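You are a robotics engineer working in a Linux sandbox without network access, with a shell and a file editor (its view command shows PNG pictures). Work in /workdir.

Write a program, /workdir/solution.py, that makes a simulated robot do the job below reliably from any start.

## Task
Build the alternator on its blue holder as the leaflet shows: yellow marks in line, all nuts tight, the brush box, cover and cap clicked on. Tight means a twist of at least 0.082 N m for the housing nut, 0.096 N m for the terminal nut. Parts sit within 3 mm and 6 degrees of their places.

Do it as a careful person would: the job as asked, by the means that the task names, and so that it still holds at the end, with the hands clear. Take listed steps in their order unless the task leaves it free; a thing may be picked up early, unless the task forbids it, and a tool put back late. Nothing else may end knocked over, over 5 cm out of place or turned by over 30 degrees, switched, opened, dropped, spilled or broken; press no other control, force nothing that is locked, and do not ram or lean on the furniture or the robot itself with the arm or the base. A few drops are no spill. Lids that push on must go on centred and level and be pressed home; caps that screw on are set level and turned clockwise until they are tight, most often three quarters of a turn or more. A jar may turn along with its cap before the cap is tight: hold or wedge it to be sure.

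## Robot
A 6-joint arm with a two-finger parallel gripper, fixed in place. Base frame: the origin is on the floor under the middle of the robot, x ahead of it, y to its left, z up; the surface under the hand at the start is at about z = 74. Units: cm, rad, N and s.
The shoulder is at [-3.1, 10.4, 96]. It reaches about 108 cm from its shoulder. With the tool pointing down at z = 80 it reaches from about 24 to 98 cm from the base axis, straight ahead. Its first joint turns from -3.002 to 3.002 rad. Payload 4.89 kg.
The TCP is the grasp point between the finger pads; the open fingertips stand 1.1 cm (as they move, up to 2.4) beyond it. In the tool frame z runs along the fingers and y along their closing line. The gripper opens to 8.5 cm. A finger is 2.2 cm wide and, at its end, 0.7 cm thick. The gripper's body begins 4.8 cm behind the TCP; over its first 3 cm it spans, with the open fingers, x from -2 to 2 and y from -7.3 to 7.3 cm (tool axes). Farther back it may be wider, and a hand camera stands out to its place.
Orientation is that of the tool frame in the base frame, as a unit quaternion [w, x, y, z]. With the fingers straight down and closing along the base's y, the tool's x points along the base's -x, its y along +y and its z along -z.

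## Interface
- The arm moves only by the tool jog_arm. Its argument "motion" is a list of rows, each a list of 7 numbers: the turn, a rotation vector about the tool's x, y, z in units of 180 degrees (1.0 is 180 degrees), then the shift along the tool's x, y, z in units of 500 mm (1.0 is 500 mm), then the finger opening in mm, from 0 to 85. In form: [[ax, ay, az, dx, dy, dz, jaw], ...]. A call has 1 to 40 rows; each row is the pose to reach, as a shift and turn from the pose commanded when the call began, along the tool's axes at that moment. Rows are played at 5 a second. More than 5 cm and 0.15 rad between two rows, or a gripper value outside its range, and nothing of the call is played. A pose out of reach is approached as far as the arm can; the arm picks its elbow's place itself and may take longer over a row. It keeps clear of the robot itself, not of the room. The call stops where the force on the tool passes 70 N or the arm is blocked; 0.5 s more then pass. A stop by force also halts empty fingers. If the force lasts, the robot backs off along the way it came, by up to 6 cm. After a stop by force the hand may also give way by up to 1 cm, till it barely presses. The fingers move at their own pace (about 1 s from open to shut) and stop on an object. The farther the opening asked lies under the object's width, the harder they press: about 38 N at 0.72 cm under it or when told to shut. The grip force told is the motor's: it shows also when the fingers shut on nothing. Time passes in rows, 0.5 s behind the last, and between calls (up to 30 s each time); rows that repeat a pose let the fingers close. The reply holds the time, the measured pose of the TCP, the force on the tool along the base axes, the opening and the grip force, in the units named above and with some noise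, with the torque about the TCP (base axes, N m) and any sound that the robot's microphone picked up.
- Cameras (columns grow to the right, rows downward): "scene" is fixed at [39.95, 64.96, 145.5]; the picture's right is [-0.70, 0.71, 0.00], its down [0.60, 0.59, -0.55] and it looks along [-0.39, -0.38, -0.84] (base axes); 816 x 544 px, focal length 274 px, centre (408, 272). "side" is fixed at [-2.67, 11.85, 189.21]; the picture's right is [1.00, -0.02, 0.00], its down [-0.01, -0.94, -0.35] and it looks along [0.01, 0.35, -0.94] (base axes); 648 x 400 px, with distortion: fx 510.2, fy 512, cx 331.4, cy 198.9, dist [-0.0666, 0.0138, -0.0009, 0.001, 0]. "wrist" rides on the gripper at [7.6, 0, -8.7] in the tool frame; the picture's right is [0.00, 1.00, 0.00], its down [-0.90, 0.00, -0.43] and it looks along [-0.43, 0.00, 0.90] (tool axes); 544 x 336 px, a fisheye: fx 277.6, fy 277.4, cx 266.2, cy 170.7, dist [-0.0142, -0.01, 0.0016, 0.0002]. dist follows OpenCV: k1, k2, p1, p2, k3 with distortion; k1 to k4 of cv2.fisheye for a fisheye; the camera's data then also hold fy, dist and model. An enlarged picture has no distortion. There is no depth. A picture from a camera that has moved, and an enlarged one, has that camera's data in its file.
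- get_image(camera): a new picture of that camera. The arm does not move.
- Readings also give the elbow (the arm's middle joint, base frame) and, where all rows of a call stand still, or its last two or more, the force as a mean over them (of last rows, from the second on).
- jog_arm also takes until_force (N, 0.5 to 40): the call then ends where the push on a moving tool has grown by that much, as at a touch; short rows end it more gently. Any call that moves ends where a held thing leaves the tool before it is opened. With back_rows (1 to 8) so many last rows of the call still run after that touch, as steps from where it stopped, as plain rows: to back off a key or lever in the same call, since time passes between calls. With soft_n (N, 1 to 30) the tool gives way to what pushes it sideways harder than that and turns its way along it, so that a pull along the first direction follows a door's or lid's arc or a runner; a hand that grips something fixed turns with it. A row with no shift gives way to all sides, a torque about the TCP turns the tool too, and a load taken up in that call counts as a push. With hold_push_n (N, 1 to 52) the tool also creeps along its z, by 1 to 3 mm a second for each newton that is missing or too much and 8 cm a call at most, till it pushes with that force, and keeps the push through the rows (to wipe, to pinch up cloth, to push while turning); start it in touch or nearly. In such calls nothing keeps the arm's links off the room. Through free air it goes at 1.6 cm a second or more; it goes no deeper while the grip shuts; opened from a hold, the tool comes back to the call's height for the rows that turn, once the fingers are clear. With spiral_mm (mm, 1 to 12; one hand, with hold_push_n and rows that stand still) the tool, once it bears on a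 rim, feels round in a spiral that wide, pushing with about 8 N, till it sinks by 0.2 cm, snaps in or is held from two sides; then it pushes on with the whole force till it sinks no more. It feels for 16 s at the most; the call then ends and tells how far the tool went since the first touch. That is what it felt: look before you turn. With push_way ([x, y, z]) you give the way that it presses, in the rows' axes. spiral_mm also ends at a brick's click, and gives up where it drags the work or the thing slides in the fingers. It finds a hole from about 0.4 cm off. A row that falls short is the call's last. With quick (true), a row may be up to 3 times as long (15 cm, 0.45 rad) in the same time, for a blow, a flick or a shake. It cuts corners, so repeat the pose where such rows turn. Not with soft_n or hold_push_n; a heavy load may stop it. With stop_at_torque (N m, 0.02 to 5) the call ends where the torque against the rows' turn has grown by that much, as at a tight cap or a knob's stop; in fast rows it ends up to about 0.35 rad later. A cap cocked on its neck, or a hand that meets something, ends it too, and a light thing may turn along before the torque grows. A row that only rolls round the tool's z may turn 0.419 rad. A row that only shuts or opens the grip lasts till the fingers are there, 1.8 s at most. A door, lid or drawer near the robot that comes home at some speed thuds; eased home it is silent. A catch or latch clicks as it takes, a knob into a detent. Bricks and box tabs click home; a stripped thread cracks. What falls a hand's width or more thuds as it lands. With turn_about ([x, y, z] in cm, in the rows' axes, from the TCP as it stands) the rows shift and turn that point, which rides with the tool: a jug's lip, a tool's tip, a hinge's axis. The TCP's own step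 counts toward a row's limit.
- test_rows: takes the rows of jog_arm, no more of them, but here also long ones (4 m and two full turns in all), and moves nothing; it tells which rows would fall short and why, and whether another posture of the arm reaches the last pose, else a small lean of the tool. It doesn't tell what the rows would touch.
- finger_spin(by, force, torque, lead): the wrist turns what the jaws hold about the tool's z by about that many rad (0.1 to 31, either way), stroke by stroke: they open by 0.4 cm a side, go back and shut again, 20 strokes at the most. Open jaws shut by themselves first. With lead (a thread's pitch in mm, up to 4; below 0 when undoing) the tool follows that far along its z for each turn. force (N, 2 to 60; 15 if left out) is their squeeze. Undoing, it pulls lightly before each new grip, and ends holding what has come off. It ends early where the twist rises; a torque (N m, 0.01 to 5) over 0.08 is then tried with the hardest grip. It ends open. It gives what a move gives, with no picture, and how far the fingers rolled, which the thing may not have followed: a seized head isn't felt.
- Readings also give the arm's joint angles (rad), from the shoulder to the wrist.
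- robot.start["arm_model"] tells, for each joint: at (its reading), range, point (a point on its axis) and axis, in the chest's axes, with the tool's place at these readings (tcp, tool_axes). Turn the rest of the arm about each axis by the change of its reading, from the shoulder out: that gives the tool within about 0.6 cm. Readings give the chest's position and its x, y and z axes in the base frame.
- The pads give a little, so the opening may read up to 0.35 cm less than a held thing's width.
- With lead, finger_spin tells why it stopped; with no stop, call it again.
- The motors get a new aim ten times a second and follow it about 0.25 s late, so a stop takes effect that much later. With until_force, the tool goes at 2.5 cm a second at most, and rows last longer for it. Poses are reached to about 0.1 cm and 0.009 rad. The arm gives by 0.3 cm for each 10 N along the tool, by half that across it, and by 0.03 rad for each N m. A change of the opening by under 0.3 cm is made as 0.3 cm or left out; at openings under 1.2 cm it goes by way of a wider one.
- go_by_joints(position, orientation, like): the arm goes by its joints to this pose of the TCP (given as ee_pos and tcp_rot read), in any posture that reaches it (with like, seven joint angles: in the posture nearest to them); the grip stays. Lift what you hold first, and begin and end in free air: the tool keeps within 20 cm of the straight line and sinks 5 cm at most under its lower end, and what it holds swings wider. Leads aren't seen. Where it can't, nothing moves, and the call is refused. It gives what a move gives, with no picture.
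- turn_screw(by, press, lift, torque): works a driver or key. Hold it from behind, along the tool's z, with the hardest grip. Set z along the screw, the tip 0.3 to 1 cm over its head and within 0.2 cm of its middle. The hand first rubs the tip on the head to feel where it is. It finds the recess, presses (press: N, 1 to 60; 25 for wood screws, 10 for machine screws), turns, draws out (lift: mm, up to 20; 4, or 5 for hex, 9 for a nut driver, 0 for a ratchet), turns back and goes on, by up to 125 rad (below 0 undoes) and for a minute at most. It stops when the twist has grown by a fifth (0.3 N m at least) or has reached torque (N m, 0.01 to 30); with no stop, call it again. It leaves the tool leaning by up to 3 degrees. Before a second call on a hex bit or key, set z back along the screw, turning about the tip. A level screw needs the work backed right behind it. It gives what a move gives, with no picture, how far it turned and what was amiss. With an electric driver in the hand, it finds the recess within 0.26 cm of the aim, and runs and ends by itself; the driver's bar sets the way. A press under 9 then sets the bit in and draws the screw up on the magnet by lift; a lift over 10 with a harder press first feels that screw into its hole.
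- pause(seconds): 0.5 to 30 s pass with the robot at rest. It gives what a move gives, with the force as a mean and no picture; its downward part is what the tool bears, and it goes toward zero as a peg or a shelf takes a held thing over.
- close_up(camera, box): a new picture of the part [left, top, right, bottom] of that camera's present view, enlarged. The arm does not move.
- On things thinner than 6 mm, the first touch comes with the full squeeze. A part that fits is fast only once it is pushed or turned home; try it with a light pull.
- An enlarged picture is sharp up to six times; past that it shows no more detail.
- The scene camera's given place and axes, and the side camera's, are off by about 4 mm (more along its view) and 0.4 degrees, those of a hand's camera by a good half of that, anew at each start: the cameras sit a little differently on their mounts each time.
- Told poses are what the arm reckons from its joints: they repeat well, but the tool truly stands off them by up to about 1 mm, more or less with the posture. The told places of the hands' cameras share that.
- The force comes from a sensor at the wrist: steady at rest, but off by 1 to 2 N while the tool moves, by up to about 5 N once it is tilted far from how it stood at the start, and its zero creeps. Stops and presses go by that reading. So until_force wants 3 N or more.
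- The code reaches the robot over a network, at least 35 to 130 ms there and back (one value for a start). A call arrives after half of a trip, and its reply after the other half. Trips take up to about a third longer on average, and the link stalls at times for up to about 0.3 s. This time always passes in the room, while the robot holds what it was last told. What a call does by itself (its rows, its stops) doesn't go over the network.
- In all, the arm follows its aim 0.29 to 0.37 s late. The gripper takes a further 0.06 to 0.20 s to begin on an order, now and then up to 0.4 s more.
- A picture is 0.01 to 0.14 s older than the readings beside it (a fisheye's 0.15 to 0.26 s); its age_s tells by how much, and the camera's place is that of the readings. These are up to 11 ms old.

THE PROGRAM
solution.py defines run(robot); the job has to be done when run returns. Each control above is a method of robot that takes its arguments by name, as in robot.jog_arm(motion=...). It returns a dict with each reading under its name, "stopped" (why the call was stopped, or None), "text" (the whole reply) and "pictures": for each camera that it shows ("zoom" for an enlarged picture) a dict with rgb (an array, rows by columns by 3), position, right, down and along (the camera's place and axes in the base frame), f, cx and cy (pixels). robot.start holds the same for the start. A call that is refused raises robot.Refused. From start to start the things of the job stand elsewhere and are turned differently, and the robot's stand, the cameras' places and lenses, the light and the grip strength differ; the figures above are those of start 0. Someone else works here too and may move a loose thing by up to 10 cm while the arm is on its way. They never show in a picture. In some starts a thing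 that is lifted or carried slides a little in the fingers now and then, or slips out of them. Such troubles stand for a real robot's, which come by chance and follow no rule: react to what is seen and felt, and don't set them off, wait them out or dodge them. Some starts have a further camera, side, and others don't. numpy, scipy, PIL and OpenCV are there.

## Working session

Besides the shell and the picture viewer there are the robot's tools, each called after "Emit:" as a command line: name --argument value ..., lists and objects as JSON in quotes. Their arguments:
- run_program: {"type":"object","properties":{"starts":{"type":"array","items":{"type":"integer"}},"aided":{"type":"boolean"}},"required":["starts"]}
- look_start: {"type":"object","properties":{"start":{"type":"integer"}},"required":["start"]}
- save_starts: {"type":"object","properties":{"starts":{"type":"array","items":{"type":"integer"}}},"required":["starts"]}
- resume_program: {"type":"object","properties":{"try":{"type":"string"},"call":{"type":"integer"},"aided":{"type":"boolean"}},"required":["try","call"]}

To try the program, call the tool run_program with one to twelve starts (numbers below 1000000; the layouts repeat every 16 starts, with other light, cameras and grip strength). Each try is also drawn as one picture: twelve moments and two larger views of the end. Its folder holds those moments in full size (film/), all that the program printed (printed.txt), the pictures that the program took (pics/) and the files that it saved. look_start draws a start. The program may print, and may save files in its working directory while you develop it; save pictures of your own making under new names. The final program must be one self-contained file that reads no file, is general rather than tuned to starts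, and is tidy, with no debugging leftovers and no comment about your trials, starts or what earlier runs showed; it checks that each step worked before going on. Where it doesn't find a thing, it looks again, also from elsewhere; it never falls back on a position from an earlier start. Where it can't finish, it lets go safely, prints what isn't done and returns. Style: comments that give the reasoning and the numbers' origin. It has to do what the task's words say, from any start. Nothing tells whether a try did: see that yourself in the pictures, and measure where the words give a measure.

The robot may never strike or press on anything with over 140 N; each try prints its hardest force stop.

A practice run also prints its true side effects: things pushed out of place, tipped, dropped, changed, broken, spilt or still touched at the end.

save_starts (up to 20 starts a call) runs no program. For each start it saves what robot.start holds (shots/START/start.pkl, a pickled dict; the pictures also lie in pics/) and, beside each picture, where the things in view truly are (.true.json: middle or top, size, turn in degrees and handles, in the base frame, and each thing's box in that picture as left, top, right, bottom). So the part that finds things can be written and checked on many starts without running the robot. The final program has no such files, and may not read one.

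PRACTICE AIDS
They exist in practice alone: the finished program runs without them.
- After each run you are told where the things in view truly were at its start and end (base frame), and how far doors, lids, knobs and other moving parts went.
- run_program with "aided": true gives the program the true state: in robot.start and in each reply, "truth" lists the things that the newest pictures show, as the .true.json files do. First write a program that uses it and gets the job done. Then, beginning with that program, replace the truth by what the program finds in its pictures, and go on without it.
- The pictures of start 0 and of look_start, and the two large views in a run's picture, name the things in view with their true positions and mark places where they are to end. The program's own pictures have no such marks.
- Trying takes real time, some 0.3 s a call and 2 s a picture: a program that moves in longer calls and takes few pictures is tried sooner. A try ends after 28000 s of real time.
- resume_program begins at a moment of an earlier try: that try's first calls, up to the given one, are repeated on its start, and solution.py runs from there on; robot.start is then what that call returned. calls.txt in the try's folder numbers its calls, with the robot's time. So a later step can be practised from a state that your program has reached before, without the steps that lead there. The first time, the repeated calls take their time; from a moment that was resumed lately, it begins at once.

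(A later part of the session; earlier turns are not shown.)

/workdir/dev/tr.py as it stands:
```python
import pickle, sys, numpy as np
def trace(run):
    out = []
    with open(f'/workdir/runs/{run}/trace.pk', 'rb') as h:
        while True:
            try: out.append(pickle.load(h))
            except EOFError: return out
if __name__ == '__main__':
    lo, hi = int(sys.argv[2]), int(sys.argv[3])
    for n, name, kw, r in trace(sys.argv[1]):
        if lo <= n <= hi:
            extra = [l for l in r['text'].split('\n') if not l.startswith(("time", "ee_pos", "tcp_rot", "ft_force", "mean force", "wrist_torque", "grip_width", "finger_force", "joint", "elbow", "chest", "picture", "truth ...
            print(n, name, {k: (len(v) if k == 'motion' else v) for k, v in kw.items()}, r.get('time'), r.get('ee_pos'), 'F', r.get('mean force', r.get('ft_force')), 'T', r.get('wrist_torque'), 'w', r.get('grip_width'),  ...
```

```bash
cd /workdir
for s in 0 1; do cat runs/025_start$s/printed.txt | cut -c1-190 | grep -v stroke | head -75; done; python3 dev/tr.py 025_start0 144 175 | cut -c1-260;  python3 dev/tr.py 025_start1 200 219 | cut -c1-260
```

```text
[3 4s] holder holder [ 2.437 56.522 74.038] -0.004 tilt 0.000 sup 0.93 
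[33 25s] missing []
[48 66s] calibrated [np.float64(0.907), np.float64(0.781)] [ 2.515 56.746 74.067] 0.008 [-0.164  0.042  0.004] [-0.004  0.003 -0.012]
[48 66s] missing []
[49 76s] make room bush 1.384
[52 80s] look bush [12.674 58.76  74.083] -0.0 tilt 0.000 sup 0.99 
[55 87s] gripped bush 2.09 [ 0.33 -0.27  0.11] [0.036 0.03  0.008] lean 0.0
[56 87s] grip bush [12.713 58.787 74.033] -2.62 tilt 0.006 sup 0.86 d=[ 0.048 -0.004  0.05 ] r=[0.    0.006 0.002]
[60 92s] hand bush [20.456 64.443 77.035] -2.729 tilt 0.004 sup 0.84 d=[0. 0. 0.] r=[0. 0. 0.]
[62 96s] set down bush [20.468 64.452 74.067] -0.052
[69 104s] look drive end housing [ 1.494 38.297 74.076] 1.177 tilt 0.000 sup 0.91 
[73 114s] gripped drive end housing 4.47 [-0.44 -0.58  1.1 ] [-0.004  0.013  0.013] lean 0.0
[74 114s] grip drive end housing [ 1.49  38.347 74.124] 1.175 tilt 0.002 sup 0.89 d=[-0.022 -0.045 -0.048] r=[ 0.    -0.002  0.001]
[79 120s] hand drive end housing [ 2.528 56.757 81.627] 0.01 tilt 0.003 sup 0.94 d=[0. 0. 0.] r=[0. 0. 0.]
[81 125s] lowered depth 0.070 tips 4.268 F [ 0.2  0.1 -2.6] T [-0.03  0.01  0.03] w 4.47 stopped in row 12: the force o 
[89 134s] CONFIRM drive end housing [-0.081  0.039  3.644] off [-0.082  0.038  0.094] tilt 0.003 yaw 0.006 sup [0.73  0.732 0.757 0.776]
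Done: drive end housing.
[93 139s] look large bearing [ 8.304 68.254 74.031] 0.0 tilt 0.000 sup 0.94 
[96 146s] gripped large bearing 3.48 [-0.12 -0.42  1.68] [0.016 0.056 0.057] lean 0.0
[97 146s] grip large bearing [ 8.351 68.261 74.032] 2.097 tilt 0.003 sup 0.96 d=[ 0.018 -0.044 -0.002] r=[-0.001 -0.003 -0.002]
[101 152s] hand large bearing [ 2.487 56.8   81.11 ] 1.58 tilt 0.008 sup 0.88 d=[0. 0. 0.] r=[0. 0. 0.]
[103 155s] lowered depth 0.804 tips 5.349 F [ 0.  -0.6  0.6] T [ 0.1  -0.04  0.02] w 3.48 stopped in row 6: the force on 
[108 164s] pushed  tips 5.120 F [-0.13 -3.89 14.33] T [-0.08  0.08  0.03] w 0.0  
[108 164s]    over seat 0.01 
[116 172s] CONFIRM large bearing [-0.043  0.039  4.052] off [-0.044  0.038  0.002] tilt 0.008 yaw 0.000 sup [0.9   0.9   0.608 0.608]
Done: large bearing.
[120 178s] look stator [-17.706  52.512  74.094] -0.0 tilt 0.000 sup 0.81 
[123 185s] gripped stator 1.25 [ 0.54 -0.7   0.19] [ 0.015 -0.001  0.056] lean 0.0
[124 185s] grip stator [-17.658  52.62   74.101] -1.309 tilt 0.001 sup 0.74 d=[-0.092 -0.075 -0.006] r=[-0.001 -0.    -0.   ]
[128 191s] hand stator [ 2.566 56.805 87.835] -1.568 tilt 0.008 sup 0.50 d=[-0.062 -0.002  1.218] r=[ 0.001 -0.009  0.001]
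[130 198s] lowered depth 0.344 tips 9.044 F [-0.3  0.1 -6.3] T [-0.01 -0.28  0.  ] w 1.28 stopped in row 30: the force o 
[131 216s] spiral depth -0.329 tips 8.254 F [0.44 0.38 0.88] T [ 0.   -0.14 -0.17] w 1.25  
[132 217s] lowered depth -0.329 tips 8.254 F [10.7  8.1  1.3] T [-0.02 -0.16 -0.17] w 1.25  
[140 227s] CONFIRM stator [-0.108 -0.035  5.562] off [-0.108 -0.036  0.012] tilt 0.003 yaw -0.000 sup [0.63  0.639 0.353 0.327]
Done: stator.
[144 233s] look rotor [-30.986  52.955  74.11 ] -0.0 tilt 0.000 sup 0.68 
[147 241s] gripped rotor 1.16 [ 0.26 -0.15 -0.05] [-0.024  0.015  0.01 ] lean 0.0
[148 241s] grip rotor [-31.003  52.94   74.09 ] 2.095 tilt 0.003 sup 0.65 d=[0.005 0.022 0.021] r=[-0.002 -0.002 -0.001]
Trying again: the arm did not get through: stopped in row 6: the held thing left the tool; the commanded pose is now the measured one.
[161 252s] search rotor [-31.019  52.818  74.117]
[164 256s] look rotor [-31.058  52.917  74.119] -0.027 tilt 0.000 sup 0.65 
[167 264s] gripped rotor 0.32 [ 0.26  0.42 -0.51] [0.008 0.023 0.001] lean 0.0
Trying again: the fingers did not get the rotor.
[175 274s] look rotor [-32.127  52.333  74.065] 0.0 tilt 0.000 sup 0.09 
Trying again: the rotor is not where it was.
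[185 279s] search rotor None
[192 289s] search rotor None
[217 314s] search rotor None
[260 334s] search rotor None
Stopped, as the rotor was not found.  Not done: slip ring housing, cover, rectifier, rotor, regulator, bush, brush box, sleeve, small bearing, housing nut, housing nut, housing nut, housing 
[3 4s] holder holder [49.037 45.447 73.906] -0.783 tilt 0.000 sup 0.90 
[21 26s] missing []
[36 66s] calibrated [np.float64(0.911), np.float64(0.794)] [48.895 45.482 74.056] -0.781 [ 0.216 -0.134 -0.294] [-0.002  0.001 -0.003]
[36 66s] missing []
[37 75s] make room rotor 0.865
[40 80s] look rotor [41.68  55.246 74.108] -0.015 tilt 0.000 sup 0.70 
[43 89s] gripped rotor 1.2 [-0.39  0.71  0.12] [ 0.02  -0.076 -0.038] lean 0.0
[44 89s] grip rotor [41.67  55.219 74.086] -2.895 tilt 0.003 sup 0.74 d=[-0.016  0.023  0.022] r=[-0.    -0.003  0.   ]
[49 97s] hand rotor [10.149 44.705 77.059] -2.415 tilt 0.002 sup 0.67 d=[0. 0. 0.] r=[0. 0. 0.]
[51 101s] set down rotor [10.148 44.632 74.057] 0.022
[53 104s] make room regulator 5.206
[58 111s] look regulator [52.912 57.109 74.08 ] 2.473 tilt 0.000 sup 0.75 
[61 118s] gripped regulator 1.4 [-0.72 -0.2   0.07] [0.038 0.011 0.062] lean 0.0
[62 118s] grip regulator [52.955 57.136 74.062] 2.48 tilt 0.000 sup 0.73 d=[ 0.017 -0.048  0.017] r=[-0.     0.    -0.008]
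[64 123s] SOUND heard: thud
Trying again: the arm did not get through: stopped in row 12: the held thing left the tool; the commanded pose is now the measured one.
[71 130s] search regulator [40.024 56.77  74.1  ]
[76 138s] look regulator [40.231 56.635 74.076] 2.668 tilt 0.000 sup 0.78 
[80 146s] gripped regulator 1.4 [-0.27  0.13  0.99] [ 0.033  0.002 -0.028] lean 0.6
[81 146s] grip regulator [40.202 56.736 74.05 ] -0.469 tilt 0.003 sup 0.97 d=[0.044 0.077 0.062] r=[ 0.     0.001 -0.005]
[85 152s] hand regulator [33.42  55.387 77.109] -0.349 tilt 0.003 sup 0.97 d=[0. 0. 0.] r=[0. 0. 0.]
[87 156s] set down regulator [33.453 55.304 74.057] -0.008
[94 164s] look drive end housing [25.911 38.161 74.052] -1.053 tilt 0.000 sup 0.94 
[98 173s] gripped drive end housing 4.48 [ 0.51  0.22 -0.21] [-0.011  0.019  0.017] lean 0.0
[99 173s] grip drive end housing [25.87 38.23 74.07] -1.053 tilt 0.001 sup 0.93 d=[ 0.002  0.081 -0.018] r=[-0.001 -0.     0.   ]
[104 180s] hand drive end housing [48.89  45.456 81.668] -0.779 tilt 0.004 sup 0.92 d=[0. 0. 0.] r=[0. 0. 0.]
[106 185s] lowered depth 0.081 tips 4.270 F [ 0.2  0.4 -3.5] T [-0.01  0.03  0.02] w 4.48 stopped in row 12: the force o 
[114 194s] CONFIRM drive end housing [-0.062  0.039  3.615] off [-0.017  0.071  0.065] tilt 0.002 yaw 0.003 sup [0.922 0.922 0.924 0.923]
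Done: drive end housing.
[118 201s] look large bearing [77.744 34.547 74.061] -0.0 tilt 0.000 sup 0.96 
[121 207s] gripped large bearing 3.47 [-0.17  0.05  0.57] [0.006 0.043 0.067] lean 0.0
[122 207s] grip large bearing [77.687 34.567 74.052] 1.048 tilt 0.002 sup 0.93 d=[0.012 0.059 0.009] r=[-0.001 -0.002 -0.   ]
[124 210s] SOUND heard: thud
Trying again: the arm did not get through: stopped in row 8: the held thing left the tool; the commanded pose is now the measured one.
[130 218s] search large bearing [70.585 41.82  74.025]
[133 224s] look large bearing [70.586 41.757 74.053] -0.0 tilt 0.000 sup 1.00 
[137 233s] gripped large bearing 3.47 [-0.35 -0.07 -0.43] [0.038 0.067 0.02 ] lean -0.4
[138 233s] grip large bearing [70.531 41.807 74.045] 0.781 tilt 0.003 sup 0.96 d=[0.006 0.074 0.006] r=[-0.    -0.002  0.005]
[143 239s] hand large bearing [48.385 23.555 77.017] 0.72 tilt 0.003 sup 0.95 d=[0. 0. 0.] r=[0. 0. 0.]
[145 243s] set down large bearing [48.39  23.525 74.057] -0.02
[152 249s] look large bearing [48.451 23.563 73.938] 0.0 tilt 0.000 sup 0.92 
[156 256s] gripped large bearing 3.47 [ 0.37 -0.17 -0.25] [ 0.009  0.057 -0.03 ] lean 0.0
[157 256s] grip large bearing [48.397 23.627 73.976] 0.785 tilt 0.004 sup 0.91 d=[-0.008  0.083 -0.039] r=[-0.001 -0.004  0.001]
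[162 263s] hand large bearing [48.923 45.48  81.162] 0.793 tilt 0.007 sup 0.92 d=[0. 0. 0.] r=[0. 0. 0.]
[164 266s] lowered depth 0.886 tips 5.328 F [-0.7  0.8  0.4] T [-0.06 -0.11  0.02] w 3.47 stopped in row 7: the force on 
[169 275s] pushed  tips 5.110 F [-2.91 -2.34 13.69] T [-0.05  0.08  0.02] w 0.0  
[169 275s]    over seat 0.0 
[177 284s] CONFIRM large bearing [-0.042  0.031  4.029] off [-0.009  0.052 -0.021] tilt 0.011 yaw -0.000 sup [0.907 0.904 0.604 0.604]
Done: large bearing.
[181 290s] look stator [26.217 65.469 74.062] -0.0 tilt 0.000 sup 0.83 
[184 297s] gripped stator 1.29 [-0.44 -1.1  -0.16] [ 0.004  0.003 -0.022] lean 0.0
[185 297s] grip stator [26.163 65.602 74.069] 1.309 tilt 0.000 sup 0.79 d=[-0.114  0.087 -0.008] r=[-0.  0. -0.]
[189 304s] hand stator [48.942 45.486 88.986] 0.788 tilt 0.005 sup 0.81 d=[-0.031  0.003  0.137] r=[-0.004  0.001  0.   ]
[191 312s] lowered depth -0.092 tips 7.464 F [ 0.4  0.1 -4.9] T [ 0.11  0.21 -0.01] w 1.29 stopped in row 30: the force o 
[199 321s] CONFIRM stator [-0.002 -0.018  5.558] off [-0.015 -0.012  0.008] tilt 0.004 yaw -0.000 sup [0.598 0.605 0.381 0.322]
Done: stator.
[205 328s] look rotor [10.098 44.552 74.1  ] 0.0 tilt 0.000 sup 0.67 
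[209 335s] gripped rotor 0.39 [-0.56 -0.06  0.42] [ 0.052 -0.002  0.   ] lean 0.0
Trying again: the fingers did not get the rotor.
[219 346s] look rotor [10.702 45.294 74.054] -0.0 tilt 0.000 sup 0.17 
Trying again: the rotor is not where it was.
[228 356s] search rotor None
[232 361s] search rotor None
[256 384s] search rotor None
[275 406s] search rotor None
Stopped, as the rotor was not found.  Not done: slip ring housing, cover, rectifier, rotor, regulator, bush, brush box, sleeve, small bearing, housing nut, housing nut, housing nut, housing 
144 close_up {'camera': 'wrist', 'box': [182, 13, 345, 175]} None None F None T None w None j7 0 
145 jog_arm {'motion': 6} 235.9 [-31.02, 52.93, 92.03] F [0.28, 0.16, -0.59] T [-0.1, 0.03, 0.01] w 3.19 j7 -0.124 
146 jog_arm {'motion': 13, 'until_force': 6.0} 239.2 [-31.01, 52.96, 86.49] F [0.2, -0.2, -0.3] T [0.04, 0.02, 0.02] w 3.19 j7 -0.124 
147 jog_arm {'motion': 2} 240.8 [-31.01, 52.97, 86.47] F [0.26, -0.15, -0.05] T [0.04, 0.02, 0.03] w 1.16 j7 -0.124 
148 close_up {'camera': 'wrist', 'box': [154, 113, 377, 335]} None None F None T None w None j7 0 
149 jog_arm {'motion': 6} 242.7 [-31.05, 52.91, 92.01] F [0.3, -0.4, -1.0] T [0.04, 0.01, -0.01] w 0.43 j7 -0.122 stopped in row 6: the held thing left the tool; the commanded pose is now the measured one
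150 pause {'seconds': 1.0} 244.3 [-31.05, 52.91, 92.0] F [0.08, -0.08, -1.16] T [0.0, -0.02, -0.01] w 0.43 j7 -0.122 
151 jog_arm {'motion': 2} 245.8 [-31.05, 52.91, 92.0] F [0.06, -0.09, -1.15] T [0.01, -0.03, -0.02] w 3.25 j7 -0.122 
152 jog_arm {'motion': 1} 246.7 [-31.04, 52.94, 93.51] F [0.0, 0.2, -1.2] T [-0.01, -0.01, -0.02] w 3.25 j7 -0.122 
153 test_rows {'motion': 16} None None F None T None w None j7 0 would fall short: row 14, 15, 16 (row 14: the arm would meet the robot's body; short by 1.4 cm and 0.017 rad; another posture of the arm reaches the last pose)
154 test_rows {'motion': 16} None None F None T None w None j7 0 would fall short: row 14, 15, 16 (row 14: the arm would meet the robot's body; short by 1.4 cm and 0.017 rad; another posture of the arm reaches the last pose)
155 test_rows {'motion': 18} None None F None T None w None j7 0 would fall short: row 16, 17, 18 (row 16: the arm would meet the robot's body; short by 0.5 cm and 0.0 rad; another posture of the arm reaches the last pose)
156 test_rows {'motion': 17} None None F None T None w None j7 0 would fall short: row 15, 16, 17 (row 15: the arm would meet the robot's body; short by 1.8 cm and 0.0 rad; another posture of the arm reaches the last pose)
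157 test_rows {'motion': 17} None None F None T None w None j7 0 would fall short: row 15, 16, 17 (row 15: the arm would meet the robot's body; short by 1.8 cm and 0.0 rad; another posture of the arm reaches the last pose)
158 test_rows {'motion': 17} None None F None T None w None j7 0 would fall short: row 15, 16, 17 (row 15: the arm would meet the robot's body; short by 1.8 cm and 0.0 rad; another posture of the arm reaches the last pose)
159 jog_arm {'motion': 17} 252.2 [-31.09, 43.19, 108.03] F [0.34, -0.21, -0.23] T [0.0, 0.01, 0.0] w 8.53 j7 -1.299 
160 close_up {'camera': 'wrist', 'box': [44, 0, 305, 228]} None None F None T None w None j7 0 
161 close_up {'camera': 'wrist', 'box': [234, 0, 495, 228]} None None F None T None w None j7 0 
162 jog_arm {'motion': 9} 255.0 [-35.12, 52.81, 96.83] F [0.03, 0.43, -0.15] T [0.02, -0.02, 0.01] w 8.53 j7 -1.11 
163 pause {'seconds': 0.5} 256.1 [-35.12, 52.8, 96.84] F [0.02, 0.0, -0.25] T [0.04, -0.02, 0.0] w 8.53 j7 -1.112 
164 close_up {'camera': 'wrist', 'box': [184, 13, 346, 175]} None None F None T None w None j7 0 
165 jog_arm {'motion': 6} 258.9 [-31.02, 52.9, 91.94] F [0.24, 0.15, -0.55] T [-0.04, -0.01, 0.0] w 3.25 j7 -1.141 
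166 jog_arm {'motion': 13, 'until_force': 6.0} 262.2 [-31.05, 52.94, 86.47] F [0.1, 0.6, -0.6] T [-0.08, 0.01, 0.01] w 3.25 j7 -1.141 
167 jog_arm {'motion': 2} 264.1 [-31.05, 52.94, 86.47] F [0.26, 0.42, -0.51] T [-0.06, 0.0, 0.02] w 0.32 j7 -1.141 
168 jog_arm {'motion': 2} 265.8 [-31.05, 52.94, 86.47] F [0.24, 0.44, -0.54] T [-0.03, 0.05, 0.01] w 3.19 j7 -1.141 
169 jog_arm {'motion': 4} 267.2 [-31.03, 52.9, 92.01] F [0.1, -0.4, -0.6] T [0.05, 0.0, 0.0] w 3.19 j7 -1.141 
170 pause {'seconds': 1.0} 268.8 [-31.03, 52.9, 91.98] F [0.08, -0.18, -0.68] T [0.05, -0.01, -0.01] w 3.19 j7 -1.141 
171 jog_arm {'motion': 2} 269.9 [-31.03, 52.9, 91.98] F [0.08, -0.18, -0.67] T [0.04, -0.01, 0.0] w 3.19 j7 -1.141 
172 jog_arm {'motion': 1} 270.8 [-31.03, 52.88, 93.5] F [0.7, 0.2, -0.6] T [-0.03, 0.08, 0.0] w 3.19 j7 -1.141 
173 jog_arm {'motion': 5} 273.3 [-35.22, 53.05, 96.82] F [0.17, -0.37, -0.34] T [-0.02, 0.04, 0.01] w 8.53 j7 -1.089 
174 pause {'seconds': 0.5} 274.3 [-35.21, 53.05, 96.82] F [0.41, -0.13, -0.89] T [0.03, 0.05, 0.01] w 8.53 j7 -1.089 
175 close_up {'camera': 'wrist', 'box': [185, 12, 347, 174]} None None F None T None w None j7 0 
200 pause {'seconds': 0.5} 321.9 [52.4, 49.04, 94.79] F [-0.12, -1.02, 0.47] T [0.17, -0.06, 0.01] w 8.48 j7 -0.173 
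201 test_rows {'motion': 19} None None F None T None w None j7 0 every row is in reach
202 test_rows {'motion': 17} None None F None T None w None j7 0 every row is in reach
203 jog_arm {'motion': 18} 326.4 [11.47, 48.49, 96.76] F [-0.18, -0.15, 0.03] T [0.0, 0.02, 0.01] w 8.48 j7 -0.07 
204 pause {'seconds': 0.5} 327.5 [11.47, 48.49, 96.76] F [0.36, 0.24, 0.0] T [0.01, 0.04, 0.01] w 8.48 j7 -0.07 
205 close_up {'camera': 'wrist', 'box': [185, 13, 347, 175]} None None F None T None w None j7 0 
206 test_rows {'motion': 6} None None F None T None w None j7 0 every row is in reach
207 jog_arm {'motion': 6} 330.4 [10.14, 44.52, 91.99] F [0.32, -0.15, -0.06] T [0.03, 0.04, 0.0] w 3.19 j7 -0.138 
208 jog_arm {'motion': 13, 'until_force': 6.0} 333.7 [10.15, 44.55, 86.45] F [-0.5, 0.3, 0.6] T [-0.03, -0.07, 0.0] w 3.19 j7 -0.136 
209 jog_arm {'motion': 2} 335.2 [10.15, 44.55, 86.45] F [-0.56, -0.06, 0.42] T [0.01, -0.09, -0.01] w 0.39 j7 -0.136 
210 jog_arm {'motion': 2} 336.7 [10.15, 44.55, 86.45] F [-0.6, -0.06, 0.44] T [-0.01, -0.07, 0.0] w 3.19 j7 -0.136 
211 jog_arm {'motion': 4} 338.2 [10.08, 44.54, 91.94] F [0.4, 0.1, -0.6] T [0.0, 0.07, 0.02] w 3.19 j7 -0.136 
212 pause {'seconds': 1.0} 339.8 [10.09, 44.55, 91.92] F [0.44, 0.18, -0.66] T [-0.01, 0.04, 0.02] w 3.19 j7 -0.136 
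213 jog_arm {'motion': 2} 340.9 [10.09, 44.55, 91.92] F [0.44, 0.2, -0.67] T [0.03, 0.06, 0.02] w 3.19 j7 -0.136 
214 jog_arm {'motion': 1} 341.8 [10.09, 44.55, 93.48] F [0.0, 0.4, -0.8] T [-0.04, -0.01, 0.0] w 3.19 j7 -0.136 
215 test_rows {'motion': 4} None None F None T None w None j7 0 every row is in reach
216 test_rows {'motion': 4} None None F None T None w None j7 0 every row is in reach
217 jog_arm {'motion': 5} 344.7 [11.15, 48.52, 96.88] F [0.21, -0.37, 0.03] T [0.04, 0.04, 0.02] w 8.48 j7 -0.124 
218 pause {'seconds': 0.5} 345.8 [11.15, 48.52, 96.88] F [0.41, -0.23, -0.42] T [0.06, 0.06, 0.02] w 8.48 j7 -0.124 
219 close_up {'camera': 'wrist', 'box': [185, 13, 346, 175]} None None F None T None w None j7 0 
```

```bash
cd /workdir; ls runs/025_start1/film runs/025_start0/film; ls runs/025_start1/*rotor*jpg runs/025_start0/*rotor*jpg; cat dev/js.py; python3 - <<'E'
import cv2, numpy as np, glob
fs=sorted(glob.glob('runs/025_start0/*rotor*jpg'))+sorted(glob.glob('runs/025_start1/*rotor*jpg'))[-2:]
ims=[cv2.resize(cv2.imread(f),(420,420)) for f in fs]; print(fs)
while len(ims)%3: ims.append(ims[0]*0)
cv2.imwrite('tmp/s.png',np.vstack([np.hstack(ims[i:i+3]) for i in range(0,len(ims),3)]))
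E
```

```text
runs/025_start0/film:
00_0s.png
01_19s.png
02_46s.png
03_65s.png
04_89s.png
05_112s.png
06_141s.png
07_168s.png
08_217s.png
09_255s.png
10_300s.png
11_342s.png

runs/025_start1/film:
00_0s.png
01_22s.png
02_56s.png
03_81s.png
04_110s.png
05_130s.png
06_163s.png
07_195s.png
08_243s.png
09_285s.png
10_356s.png
11_412s.png
runs/025_start0/v0144_look_rotor.jpg
runs/025_start0/v0148_grip_rotor.jpg
runs/025_start0/v0164_look_rotor.jpg
runs/025_start0/v0175_look_rotor.jpg
runs/025_start1/v0040_look_rotor.jpg
runs/025_start1/v0044_grip_rotor.jpg
runs/025_start1/v0049_hand_rotor.jpg
runs/025_start1/v0205_look_rotor.jpg
runs/025_start1/v0219_look_rotor.jpg
import sys,glob,cv2,numpy as np,os
# dev/js.py run cols size pattern... : contact sheet of the v*.jpg files of a run
run=sorted(glob.glob(f'/workdir/runs/{int(sys.argv[1]):03d}_*'))[0]; cols,size=int(sys.argv[2]),int(sys.argv[3])
fs=sorted({f for p in (sys.argv[4:] or ['']) for f in glob.glob(f'{run}/v*{p}*.jpg')})
ims=[]
for f in fs:
    im=cv2.imread(f); im=cv2.resize(im,(size,size*im.shape[0]//im.shape[1]),interpolation=cv2.INTER_AREA); im=np.pad(im,((0,max(0,size-im.shape[0])),(0,0),(0,0)))[:size]
    cv2.putText(im,os.path.basename(f)[1:-4],(3,14),0,0.45,(0,255,255),1); ims.append(im)
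while len(ims)%cols: ims.append(np.zeros_like(ims[0]))
cv2.imwrite('/workdir/tmp/s.png',np.vstack([np.hstack(ims[i:i+cols]) for i in range(0,len(ims),cols)])); print(len(fs))
['runs/025_start0/v0144_look_rotor.jpg', 'runs/025_start0/v0148_grip_rotor.jpg', 'runs/025_start0/v0164_look_rotor.jpg', 'runs/025_start0/v0175_look_rotor.jpg', 'runs/025_start1/v0205_look_rotor.jpg', 'runs/025_start1/v0219_look_rotor.jpg']
```

View /workdir/tmp/s.png

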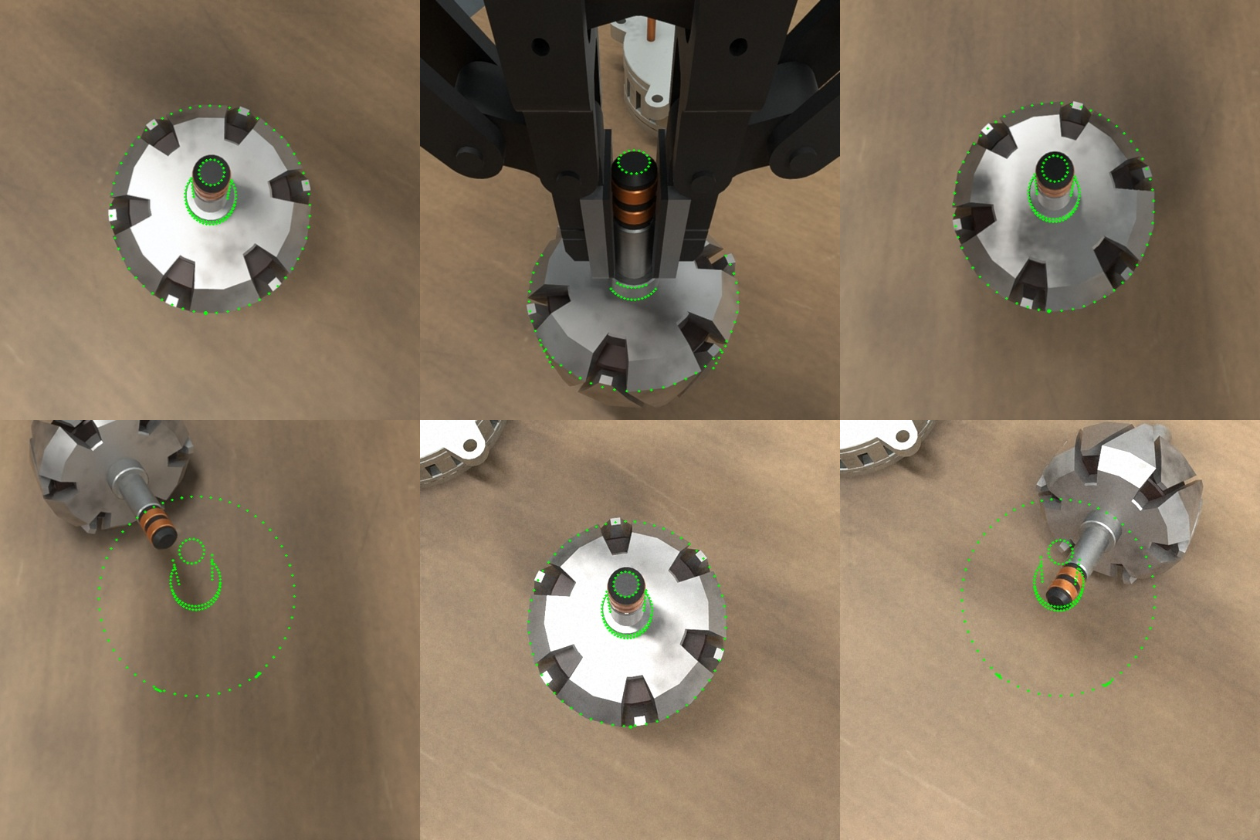

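```bash
cd /workdir; for s in 2 3; do echo == $s; cat runs/025_start$s/printed.txt | cut -c1-170 | grep -E "Trying|SOUND|CONFIRM|tight|spiral|make room|set down|calib|missing| hand .*d=\[ ?-?0\.[0-9]"; done | cut -c1-150; python3 dev/tr.py 025_start1 61 66 | cut -c1-260; python3 dev/tr.py 025_start1 121 126 | cut -c1-260
```

```text
== 2
[28 30s] missing []
[44 79s] calibrated [np.float64(0.922), np.float64(0.792)] [ 61.687 -12.524  74.067] -1.575 [ 0.01   0.196 -0.02 ] [0.001 0.002 0.005]
[44 79s] missing []
[45 91s] make room rectifier 3.893
[62 114s] set down rectifier [ 33.536 -33.591  74.067] -0.017
[87 154s] CONFIRM drive end housing [-0.011 -0.046  3.583] off [-0.046  0.011  0.033] tilt 0.003 yaw 0.001 sup [0.93  0.93  0.928 0.926]
[118 195s] CONFIRM large bearing [-0.002 -0.004  3.94 ] off [-0.004  0.002 -0.11 ] tilt 0.010 yaw 0.000 sup [0.871 0.797 0.607 0.442]
[134 217s] hand stator [ 61.695 -12.649  88.907] 3.141 tilt 0.014 sup 0.79 d=[-0.004 -0.005  0.117] r=[ 0.005  0.006 -0.002]
[144 234s] CONFIRM stator [ 0.019 -0.013  5.492] off [-0.013 -0.019 -0.058] tilt 0.005 yaw 0.000 sup [0.6   0.594 0.335 0.297]
[170 275s] CONFIRM rotor [0.021 0.053 1.034] off [ 0.053 -0.021 -0.016] tilt 0.005 yaw 0.009 sup [0.667 0.665 0.514 0.472]
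[192 313s] CONFIRM small bearing [ 0.012  0.095 10.478] off [ 0.095 -0.013 -0.022] tilt 0.008 yaw 0.000 sup [0.71  0.718 0.586 0.416]
[214 348s] CONFIRM sleeve [-0.     0.075 10.462] off [ 0.075 -0.    -0.088] tilt 0.017 yaw 0.000 sup [0.879 0.879 0.452 0.451]
[236 386s] CONFIRM slip ring housing [0.012 0.007 8.365] off [ 0.007 -0.012 -0.105] tilt 0.004 yaw 0.002 sup [0.914 0.918 0.912 0.912]
[279 489s] CONFIRM housing nut [ 4.282  4.347 12.02 ] off [ 0.054 -0.009  0.007] tilt 0.010 yaw -0.007 sup [0.77  0.765 0.604 0.445]
[319 590s] CONFIRM housing nut [-4.875 -3.88  12.018] off [ 0.007 -0.003 -0.01 ] tilt 0.009 yaw -0.002 sup [0.748 0.779 0.446 0.492]
[360 687s] CONFIRM housing nut [-4.419  4.278 11.962] off [ 0.053  0.008 -0.065] tilt 0.013 yaw -0.003 sup [0.82  0.591 0.416 0.462]
[457 900s] CONFIRM housing nut [ 4.824 -3.823 11.947] off [-0.023 -0.04  -0.066] tilt 0.008 yaw 0.002 sup [0.784 0.636 0.427 0.421]
[466 913s] tight housing nut -0.027 [0.    0.237 0.227] 0.232
[474 922s] CONFIRM housing nut [ 4.276  4.339 11.911] off [ 0.045 -0.004 -0.102] tilt 0.008 yaw 0.011 sup [0.772 0.797 0.481 0.455]
[490 940s] tight housing nut -0.013 [0.    0.043 0.083 0.113 0.143 0.153 0.113 0.153 0.143 0.153 0.223] 0.745
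[500 948s] CONFIRM housing nut [-4.886 -3.842 11.935] off [ 0.046  0.008 -0.093] tilt 0.009 yaw 0.015 sup [0.877 0.881 0.651 0.462]
[510 964s] tight housing nut -0.02 [0.   0.1  0.14 0.18 0.19] 0.345
[518 973s] CONFIRM housing nut [-4.44   4.263 11.946] off [ 0.039  0.029 -0.081] tilt 0.003 yaw 0.011 sup [0.832 0.721 0.459 0.476]
[529 990s] tight housing nut -0.02 [0.   0.16 0.13 0.14 0.17 0.16] 0.382
[537 1001s] CONFIRM housing nut [ 4.838 -3.76  11.906] off [ 0.04  -0.054 -0.106] tilt 0.003 yaw 0.017 sup [0.863 0.62  0.569 0.487]
Trying again: the regulator is not where it was.
[566 1044s] CONFIRM regulator [ 0.071 -3.627 12.002] off [ 0.006 -0.046 -0.028] tilt 0.001 yaw 0.004 sup [0.821 0.737 0.577 0.479]
[595 1090s] CONFIRM rectifier [ 0.016  0.007 11.954] off [ 0.014  0.003 -0.076] tilt 0.012 yaw 0.002 sup [0.732 0.685 0.551 0.363]
[613 1120s] SOUND heard: snap
[622 1130s] CONFIRM brush box [-0.019  0.005 13.126] off [-0.002  0.038  0.026] tilt 0.003 yaw -0.009 sup [0.903 0.903 0.614 0.388]
[643 1169s] SOUND heard: snap
[651 1177s] CONFIRM cover [-0.016  0.034 12.046] off [0.027 0.034 0.016] tilt 0.001 yaw -0.002 sup [0.881 0.879 0.888 0.888]
[675 1214s] CONFIRM bush [ 3.315 -1.342 13.936] off [-0.016  0.034  0.041] tilt 0.008 yaw -0.000 sup [0.805 0.851 0.46  0.476]
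[690 1239s] set down terminal nut [ 66.557 -51.554  74.067] 0.001
[730 1343s] CONFIRM terminal nut [ 3.314 -1.294 16.312] off [0.014 0.032 0.087] tilt 0.012 yaw -0.008 sup [0.834 0.834 0.552 0.592]
[739 1357s] tight terminal nut 0.0 [0.   0.19 0.2 ] 0.249
[747 1366s] CONFIRM terminal nut [ 3.315 -1.333 16.323] off [-0.026  0.031  0.056] tilt 0.001 yaw 0.004 sup [0.821 0.83  0.591 0.598]
[763 1391s] SOUND heard: snap
[773 1404s] CONFIRM cap [ 3.298 -1.301 17.397] off [0.026 0.092 0.202] tilt 0.005 yaw -0.000 sup [0.8   0.843 0.846 0.643]
== 3
[26 30s] missing []
[42 72s] calibrated [np.float64(0.902), np.float64(0.768)] [61.818 -2.463 74.037] -1.567 [-0.201 -0.129 -0.017] [-0.006 -0.001 -0.007]
[42 72s] missing []
[43 83s] make room sleeve 2.824
[57 104s] set down sleeve [48.648 -5.117 74.037] -0.018
[59 107s] make room housing nut 3.937
[75 130s] set down housing nut [ 51.625 -17.123  74.037] 0.007
[102 167s] CONFIRM drive end housing [0.029 0.034 3.604] off [ 0.034 -0.029  0.054] tilt 0.000 yaw 0.001 sup [0.916 0.916 0.917 0.917]
[129 206s] CONFIRM large bearing [-0.045  0.035  4.031] off [ 0.035  0.045 -0.019] tilt 0.006 yaw 0.000 sup [0.878 0.883 0.621 0.544]
[142 229s] hand stator [61.888 -2.433 89.018] -1.567 tilt 0.007 sup 0.79 d=[-0.01  -0.004  0.071] r=[ 0.003 -0.001 -0.   ]
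[152 246s] CONFIRM stator [0.042 0.022 5.578] off [ 0.022 -0.042  0.028] tilt 0.003 yaw 0.000 sup [0.709 0.718 0.345 0.299]
[174 284s] CONFIRM rotor [0.096 0.02  1.102] off [ 0.02  -0.096  0.052] tilt 0.001 yaw -0.002 sup [0.673 0.652 0.518 0.496]
[196 318s] CONFIRM small bearing [ 0.054  0.049 10.585] off [ 0.05  -0.054  0.085] tilt 0.017 yaw 0.000 sup [0.717 0.647 0.409 0.371]
[222 351s] CONFIRM sleeve [ 0.044 -0.009 10.543] off [-0.008 -0.044 -0.007] tilt 0.010 yaw 0.000 sup [0.847 0.845 0.434 0.44 ]
[234 373s] hand slip ring housing [62.005 -2.013 90.439] -1.57 tilt 0.101 sup 0.83 d=[ 0.372  0.015 -0.014] r=[-0.001  0.092 -0.001]
[244 390s] CONFIRM slip ring housing [0.002 0.06  8.379] off [ 0.06  -0.002 -0.091] tilt 0.006 yaw -0.002 sup [0.905 0.908 0.911 0.906]
[283 490s] CONFIRM housing nut [ 4.335  4.349 12.063] off [0.06  0.012 0.042] tilt 0.003 yaw -0.003 sup [0.85  0.846 0.481 0.377]
[324 585s] CONFIRM housing nut [-4.925 -3.864 12.008] off [ 0.009  0.014 -0.009] tilt 0.012 yaw 0.001 sup [0.869 0.841 0.464 0.479]
[368 689s] CONFIRM housing nut [-4.447  4.325 12.018] off [0.052 0.009 0.011] tilt 0.005 yaw 0.000 sup [0.884 0.889 0.522 0.484]
[469 890s] CONFIRM housing nut [ 4.801 -3.85  12.09 ] off [-0.032 -0.061  0.057] tilt 0.005 yaw -0.001 sup [0.869 0.868 0.608 0.437]
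[478 905s] tight housing nut 0.017 [0.    0.243 0.233] 0.232
[486 914s] CONFIRM housing nut [ 4.294  4.288 11.944] off [-0.001  0.054 -0.078] tilt 0.009 yaw 0.003 sup [0.765 0.761 0.443 0.507]
[508 938s] tight housing nut 0.017 [0.    0.013 0.023 0.053 0.053 0.073 0.073 0.073 0.093 0.143 0.113 0.123 0.153 0.143 0.193 0.203] 1.394
[518 947s] CONFIRM housing nut [-4.898 -3.816 12.057] off [ 0.057 -0.013  0.04 ] tilt 0.004 yaw 0.019 sup [0.867 0.887 0.531 0.465]
[531 965s] tight housing nut 0.013 [0.    0.047 0.077 0.077 0.127 0.127 0.177 0.167] 0.64
[539 973s] CONFIRM housing nut [-4.412  4.328 11.963] off [ 0.054 -0.027 -0.044] tilt 0.004 yaw 0.018 sup [0.751 0.777 0.53  0.416]
[555 998s] tight housing nut 0.017 [0.    0.023 0.083 0.053 0.143 0.133 0.133 0.143 0.153 0.153] 0.788
[565 1009s] CONFIRM housing nut [ 4.797 -3.857 12.081] off [-0.04  -0.058  0.045] tilt 0.007 yaw 0.059 sup [0.829 0.825 0.436 0.424]
[572 1021s] tight housing nut 0.0 [0.   0.16] 0.182
[580 1029s] CONFIRM housing nut [ 4.326  4.297 12.021] off [ 0.007  0.021 -0.   ] tilt 0.007 yaw -0.008 sup [0.775 0.779 0.476 0.485]
[588 1041s] tight housing nut 0.017 [0.    0.203] 0.182
[597 1049s] CONFIRM housing nut [-4.94  -3.865 11.932] off [ 0.008  0.028 -0.084] tilt 0.003 yaw 0.014 sup [0.724 0.715 0.403 0.409]
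[606 1062s] tight housing nut 0.01 [0.   0.19 0.19] 0.232
[614 1071s] CONFIRM housing nut [-4.476  4.275 11.855] off [ 0.001  0.038 -0.152] tilt 0.014 yaw 0.017 sup [0.74  0.612 0.374 0.457]
[621 1085s] tight housing nut 0.007 [0.    0.163] 0.182
[631 1096s] CONFIRM housing nut [ 4.812 -3.844 12.078] off [-0.027 -0.072  0.041] tilt 0.010 yaw 0.008 sup [0.755 0.743 0.429 0.46 ]
[653 1128s] CONFIRM regulator [-0.078 -3.6   11.98 ] off [-0.024  0.067 -0.055] tilt 0.001 yaw -0.000 sup [0.914 0.743 0.534 0.538]
[677 1166s] CONFIRM rectifier [-0.06   0.054 12.05 ] off [0.063 0.027 0.02 ] tilt 0.008 yaw 0.004 sup [0.778 0.778 0.559 0.274]
[692 1194s] SOUND heard: snap
[701 1204s] CONFIRM brush box [-0.049  0.026 13.151] off [-0.04   0.044  0.051] tilt 0.011 yaw -0.007 sup [0.893 0.891 0.638 0.394]
[722 1246s] SOUND heard: snap
[730 1255s] CONFIRM cover [-0.007  0.011 12.083] off [-0.054  0.003  0.053] tilt 0.002 yaw -0.002 sup [0.899 0.901 0.901 0.902]
[754 1290s] CONFIRM bush [ 3.308 -1.412 13.973] off [-0.039 -0.015  0.066] tilt 0.010 yaw -0.000 sup [0.844 0.852 0.679 0.501]
[776 1328s] spiral depth 0.672 tips 17.415 F [-0.33  0.5   7.75] T [-0.05  0.05 -0.03] w 1.4 stopped in row 6: it sank and  
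[800 1405s] CONFIRM terminal nut [ 3.333 -1.323 16.406] off [-0.008 -0.003  0.169] tilt 0.004 yaw -0.009 sup [0.838 0.838 0.539 0.564]
[811 1422s] tight terminal nut 0.007 [0.    0.123 0.163 0.173 0.203] 0.35
[819 1431s] CONFIRM terminal nut [ 3.32  -1.339 16.339] off [-0.024  0.01  -0.02 ] tilt 0.011 yaw 0.029 sup [0.855 0.855 0.546 0.582]
[840 1457s] SOUND heard: snap
[849 1467s] CONFIRM cap [ 3.346 -1.303 17.499] off [0.038 0.02  0.291] tilt 0.004 yaw 0.000 sup [0.802 0.813 0.816 0.833]
61 jog_arm {'motion': 2} 117.8 [52.95, 57.12, 76.84] F [-0.72, -0.2, 0.07] T [0.01, -0.07, 0.02] w 1.4 j7 -1.777 
62 close_up {'camera': 'wrist', 'box': [211, 173, 320, 282]} None None F None T None w None j7 0 
63 jog_arm {'motion': 5} 119.7 [52.89, 57.08, 80.27] F [-0.2, 0.8, -1.3] T [-0.11, 0.0, 0.01] w 1.4 j7 -1.777 
64 jog_arm {'motion': 16} 122.6 [38.32, 56.4, 87.13] F [0.4, -0.2, -0.3] T [0.05, 0.07, 0.02] w 0.56 j7 -1.803 heard: thud | stopped in row 12: the held thing left the tool; the commanded pose is now the measured one
65 pause {'seconds': 1.0} 124.1 [38.31, 56.38, 87.13] F [0.22, -0.41, -0.44] T [0.09, 0.04, 0.02] w 0.56 j7 -1.803 
66 jog_arm {'motion': 2} 125.7 [38.31, 56.38, 87.13] F [0.26, -0.39, -0.46] T [0.08, 0.07, 0.02] w 2.55 j7 -1.803 
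121 jog_arm {'motion': 2} 206.7 [77.75, 34.59, 76.9] F [-0.17, 0.05, 0.57] T [0.01, 0.03, 0.0] w 3.47 j7 -0.764 
122 close_up {'camera': 'wrist', 'box': [215, 171, 314, 271]} None None F None T None w None j7 0 
123 jog_arm {'motion': 4} 208.3 [77.77, 34.57, 79.32] F [0.3, 0.8, -1.4] T [-0.1, 0.01, -0.02] w 3.47 j7 -0.764 
124 jog_arm {'motion': 18} 210.4 [66.54, 40.6, 92.35] F [0.5, 0.2, -0.3] T [-0.01, 0.09, 0.01] w 2.77 j7 -0.541 heard: thud | stopped in row 8: the held thing left the tool; the commanded pose is now the measured one
125 pause {'seconds': 1.0} 212.0 [66.54, 40.6, 92.35] F [0.23, -0.03, -0.15] T [0.01, 0.03, 0.0] w 2.77 j7 -0.541 
126 jog_arm {'motion': 2} 213.5 [66.54, 40.6, 92.35] F [0.18, 0.0, -0.16] T [0.04, 0.05, 0.01] w 4.68 j7 -0.541 
```

```bash
cd /workdir; python3 - <<'E'
import cv2, numpy as np, glob
fs=['runs/025_start0/v0124_grip_stator.jpg','runs/025_start0/v0128_hand_stator.jpg']+sorted(glob.glob('runs/025_start3/*ver*cap*jpg'))+sorted(glob.glob('runs/025_start3/v07[67]*terminalnut*jpg'))[-1:]+sorted(glob.glob('runs/025_start3/v077*stud*jpg'))
ims=[cv2.resize(cv2.imread(f),(480,480)) for f in fs]; print(fs)
while len(ims)%3: ims.append(ims[0]*0)
cv2.imwrite('tmp/s.png',np.vstack([np.hstack(ims[i:i+3]) for i in range(0,len(ims),3)]))
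E
grep -n -E "^\[7[56][0-9]|^\[77[0-6]" runs/025_start3/printed.txt | cut -c1-200
```

```text
['runs/025_start0/v0124_grip_stator.jpg', 'runs/025_start0/v0128_hand_stator.jpg', 'runs/025_start3/v0849_ver0_cap.jpg', 'runs/025_start3/v0849_ver1_cap.jpg', 'runs/025_start3/v0771_hand_terminalnut.jpg', 'runs/025_start3/v0773_stud_stud.jpg']
251:[754 1290s] CONFIRM bush [ 3.308 -1.412 13.973] off [-0.039 -0.015  0.066] tilt 0.010 yaw -0.000 sup [0.844 0.852 0.679 0.501]
253:[760 1296s] look terminal nut [ 45.316 -25.986  74.046] 0.144 tilt 0.000 sup 0.96 
254:[764 1303s] gripped terminal nut 1.4 [ 0.31 -0.34  1.33] [-0.036  0.046  0.006] lean 0.0
255:[765 1303s] grip terminal nut [ 45.301 -25.934  74.05 ] 2.245 tilt 0.000 sup 0.97 d=[ 0.02  -0.05  -0.003] r=[ 0.    -0.    -0.007]
256:[771 1315s] hand terminal nut [60.511 -5.772 95.187] 0.724 tilt 0.003 sup 0.94 d=[0. 0. 0.] r=[0. 0. 0.]
257:[773 1316s] stud stud [60.493 -5.825 92.507] 0.0 tilt 0.000 sup 1.00 d=[-0.023  0.001  0.   ] r=[-0.  0.  0.]
258:[775 1320s] lowered depth 2.101 tips 18.845 F [0.2 0.  1.3] T [ 0.02  0.09 -0.01] w 1.4 stopped in row 5: the force on 
259:[776 1328s] spiral depth 0.672 tips 17.415 F [-0.33  0.5   7.75] T [-0.05  0.05 -0.03] w 1.4 stopped in row 6: it sank and  
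```

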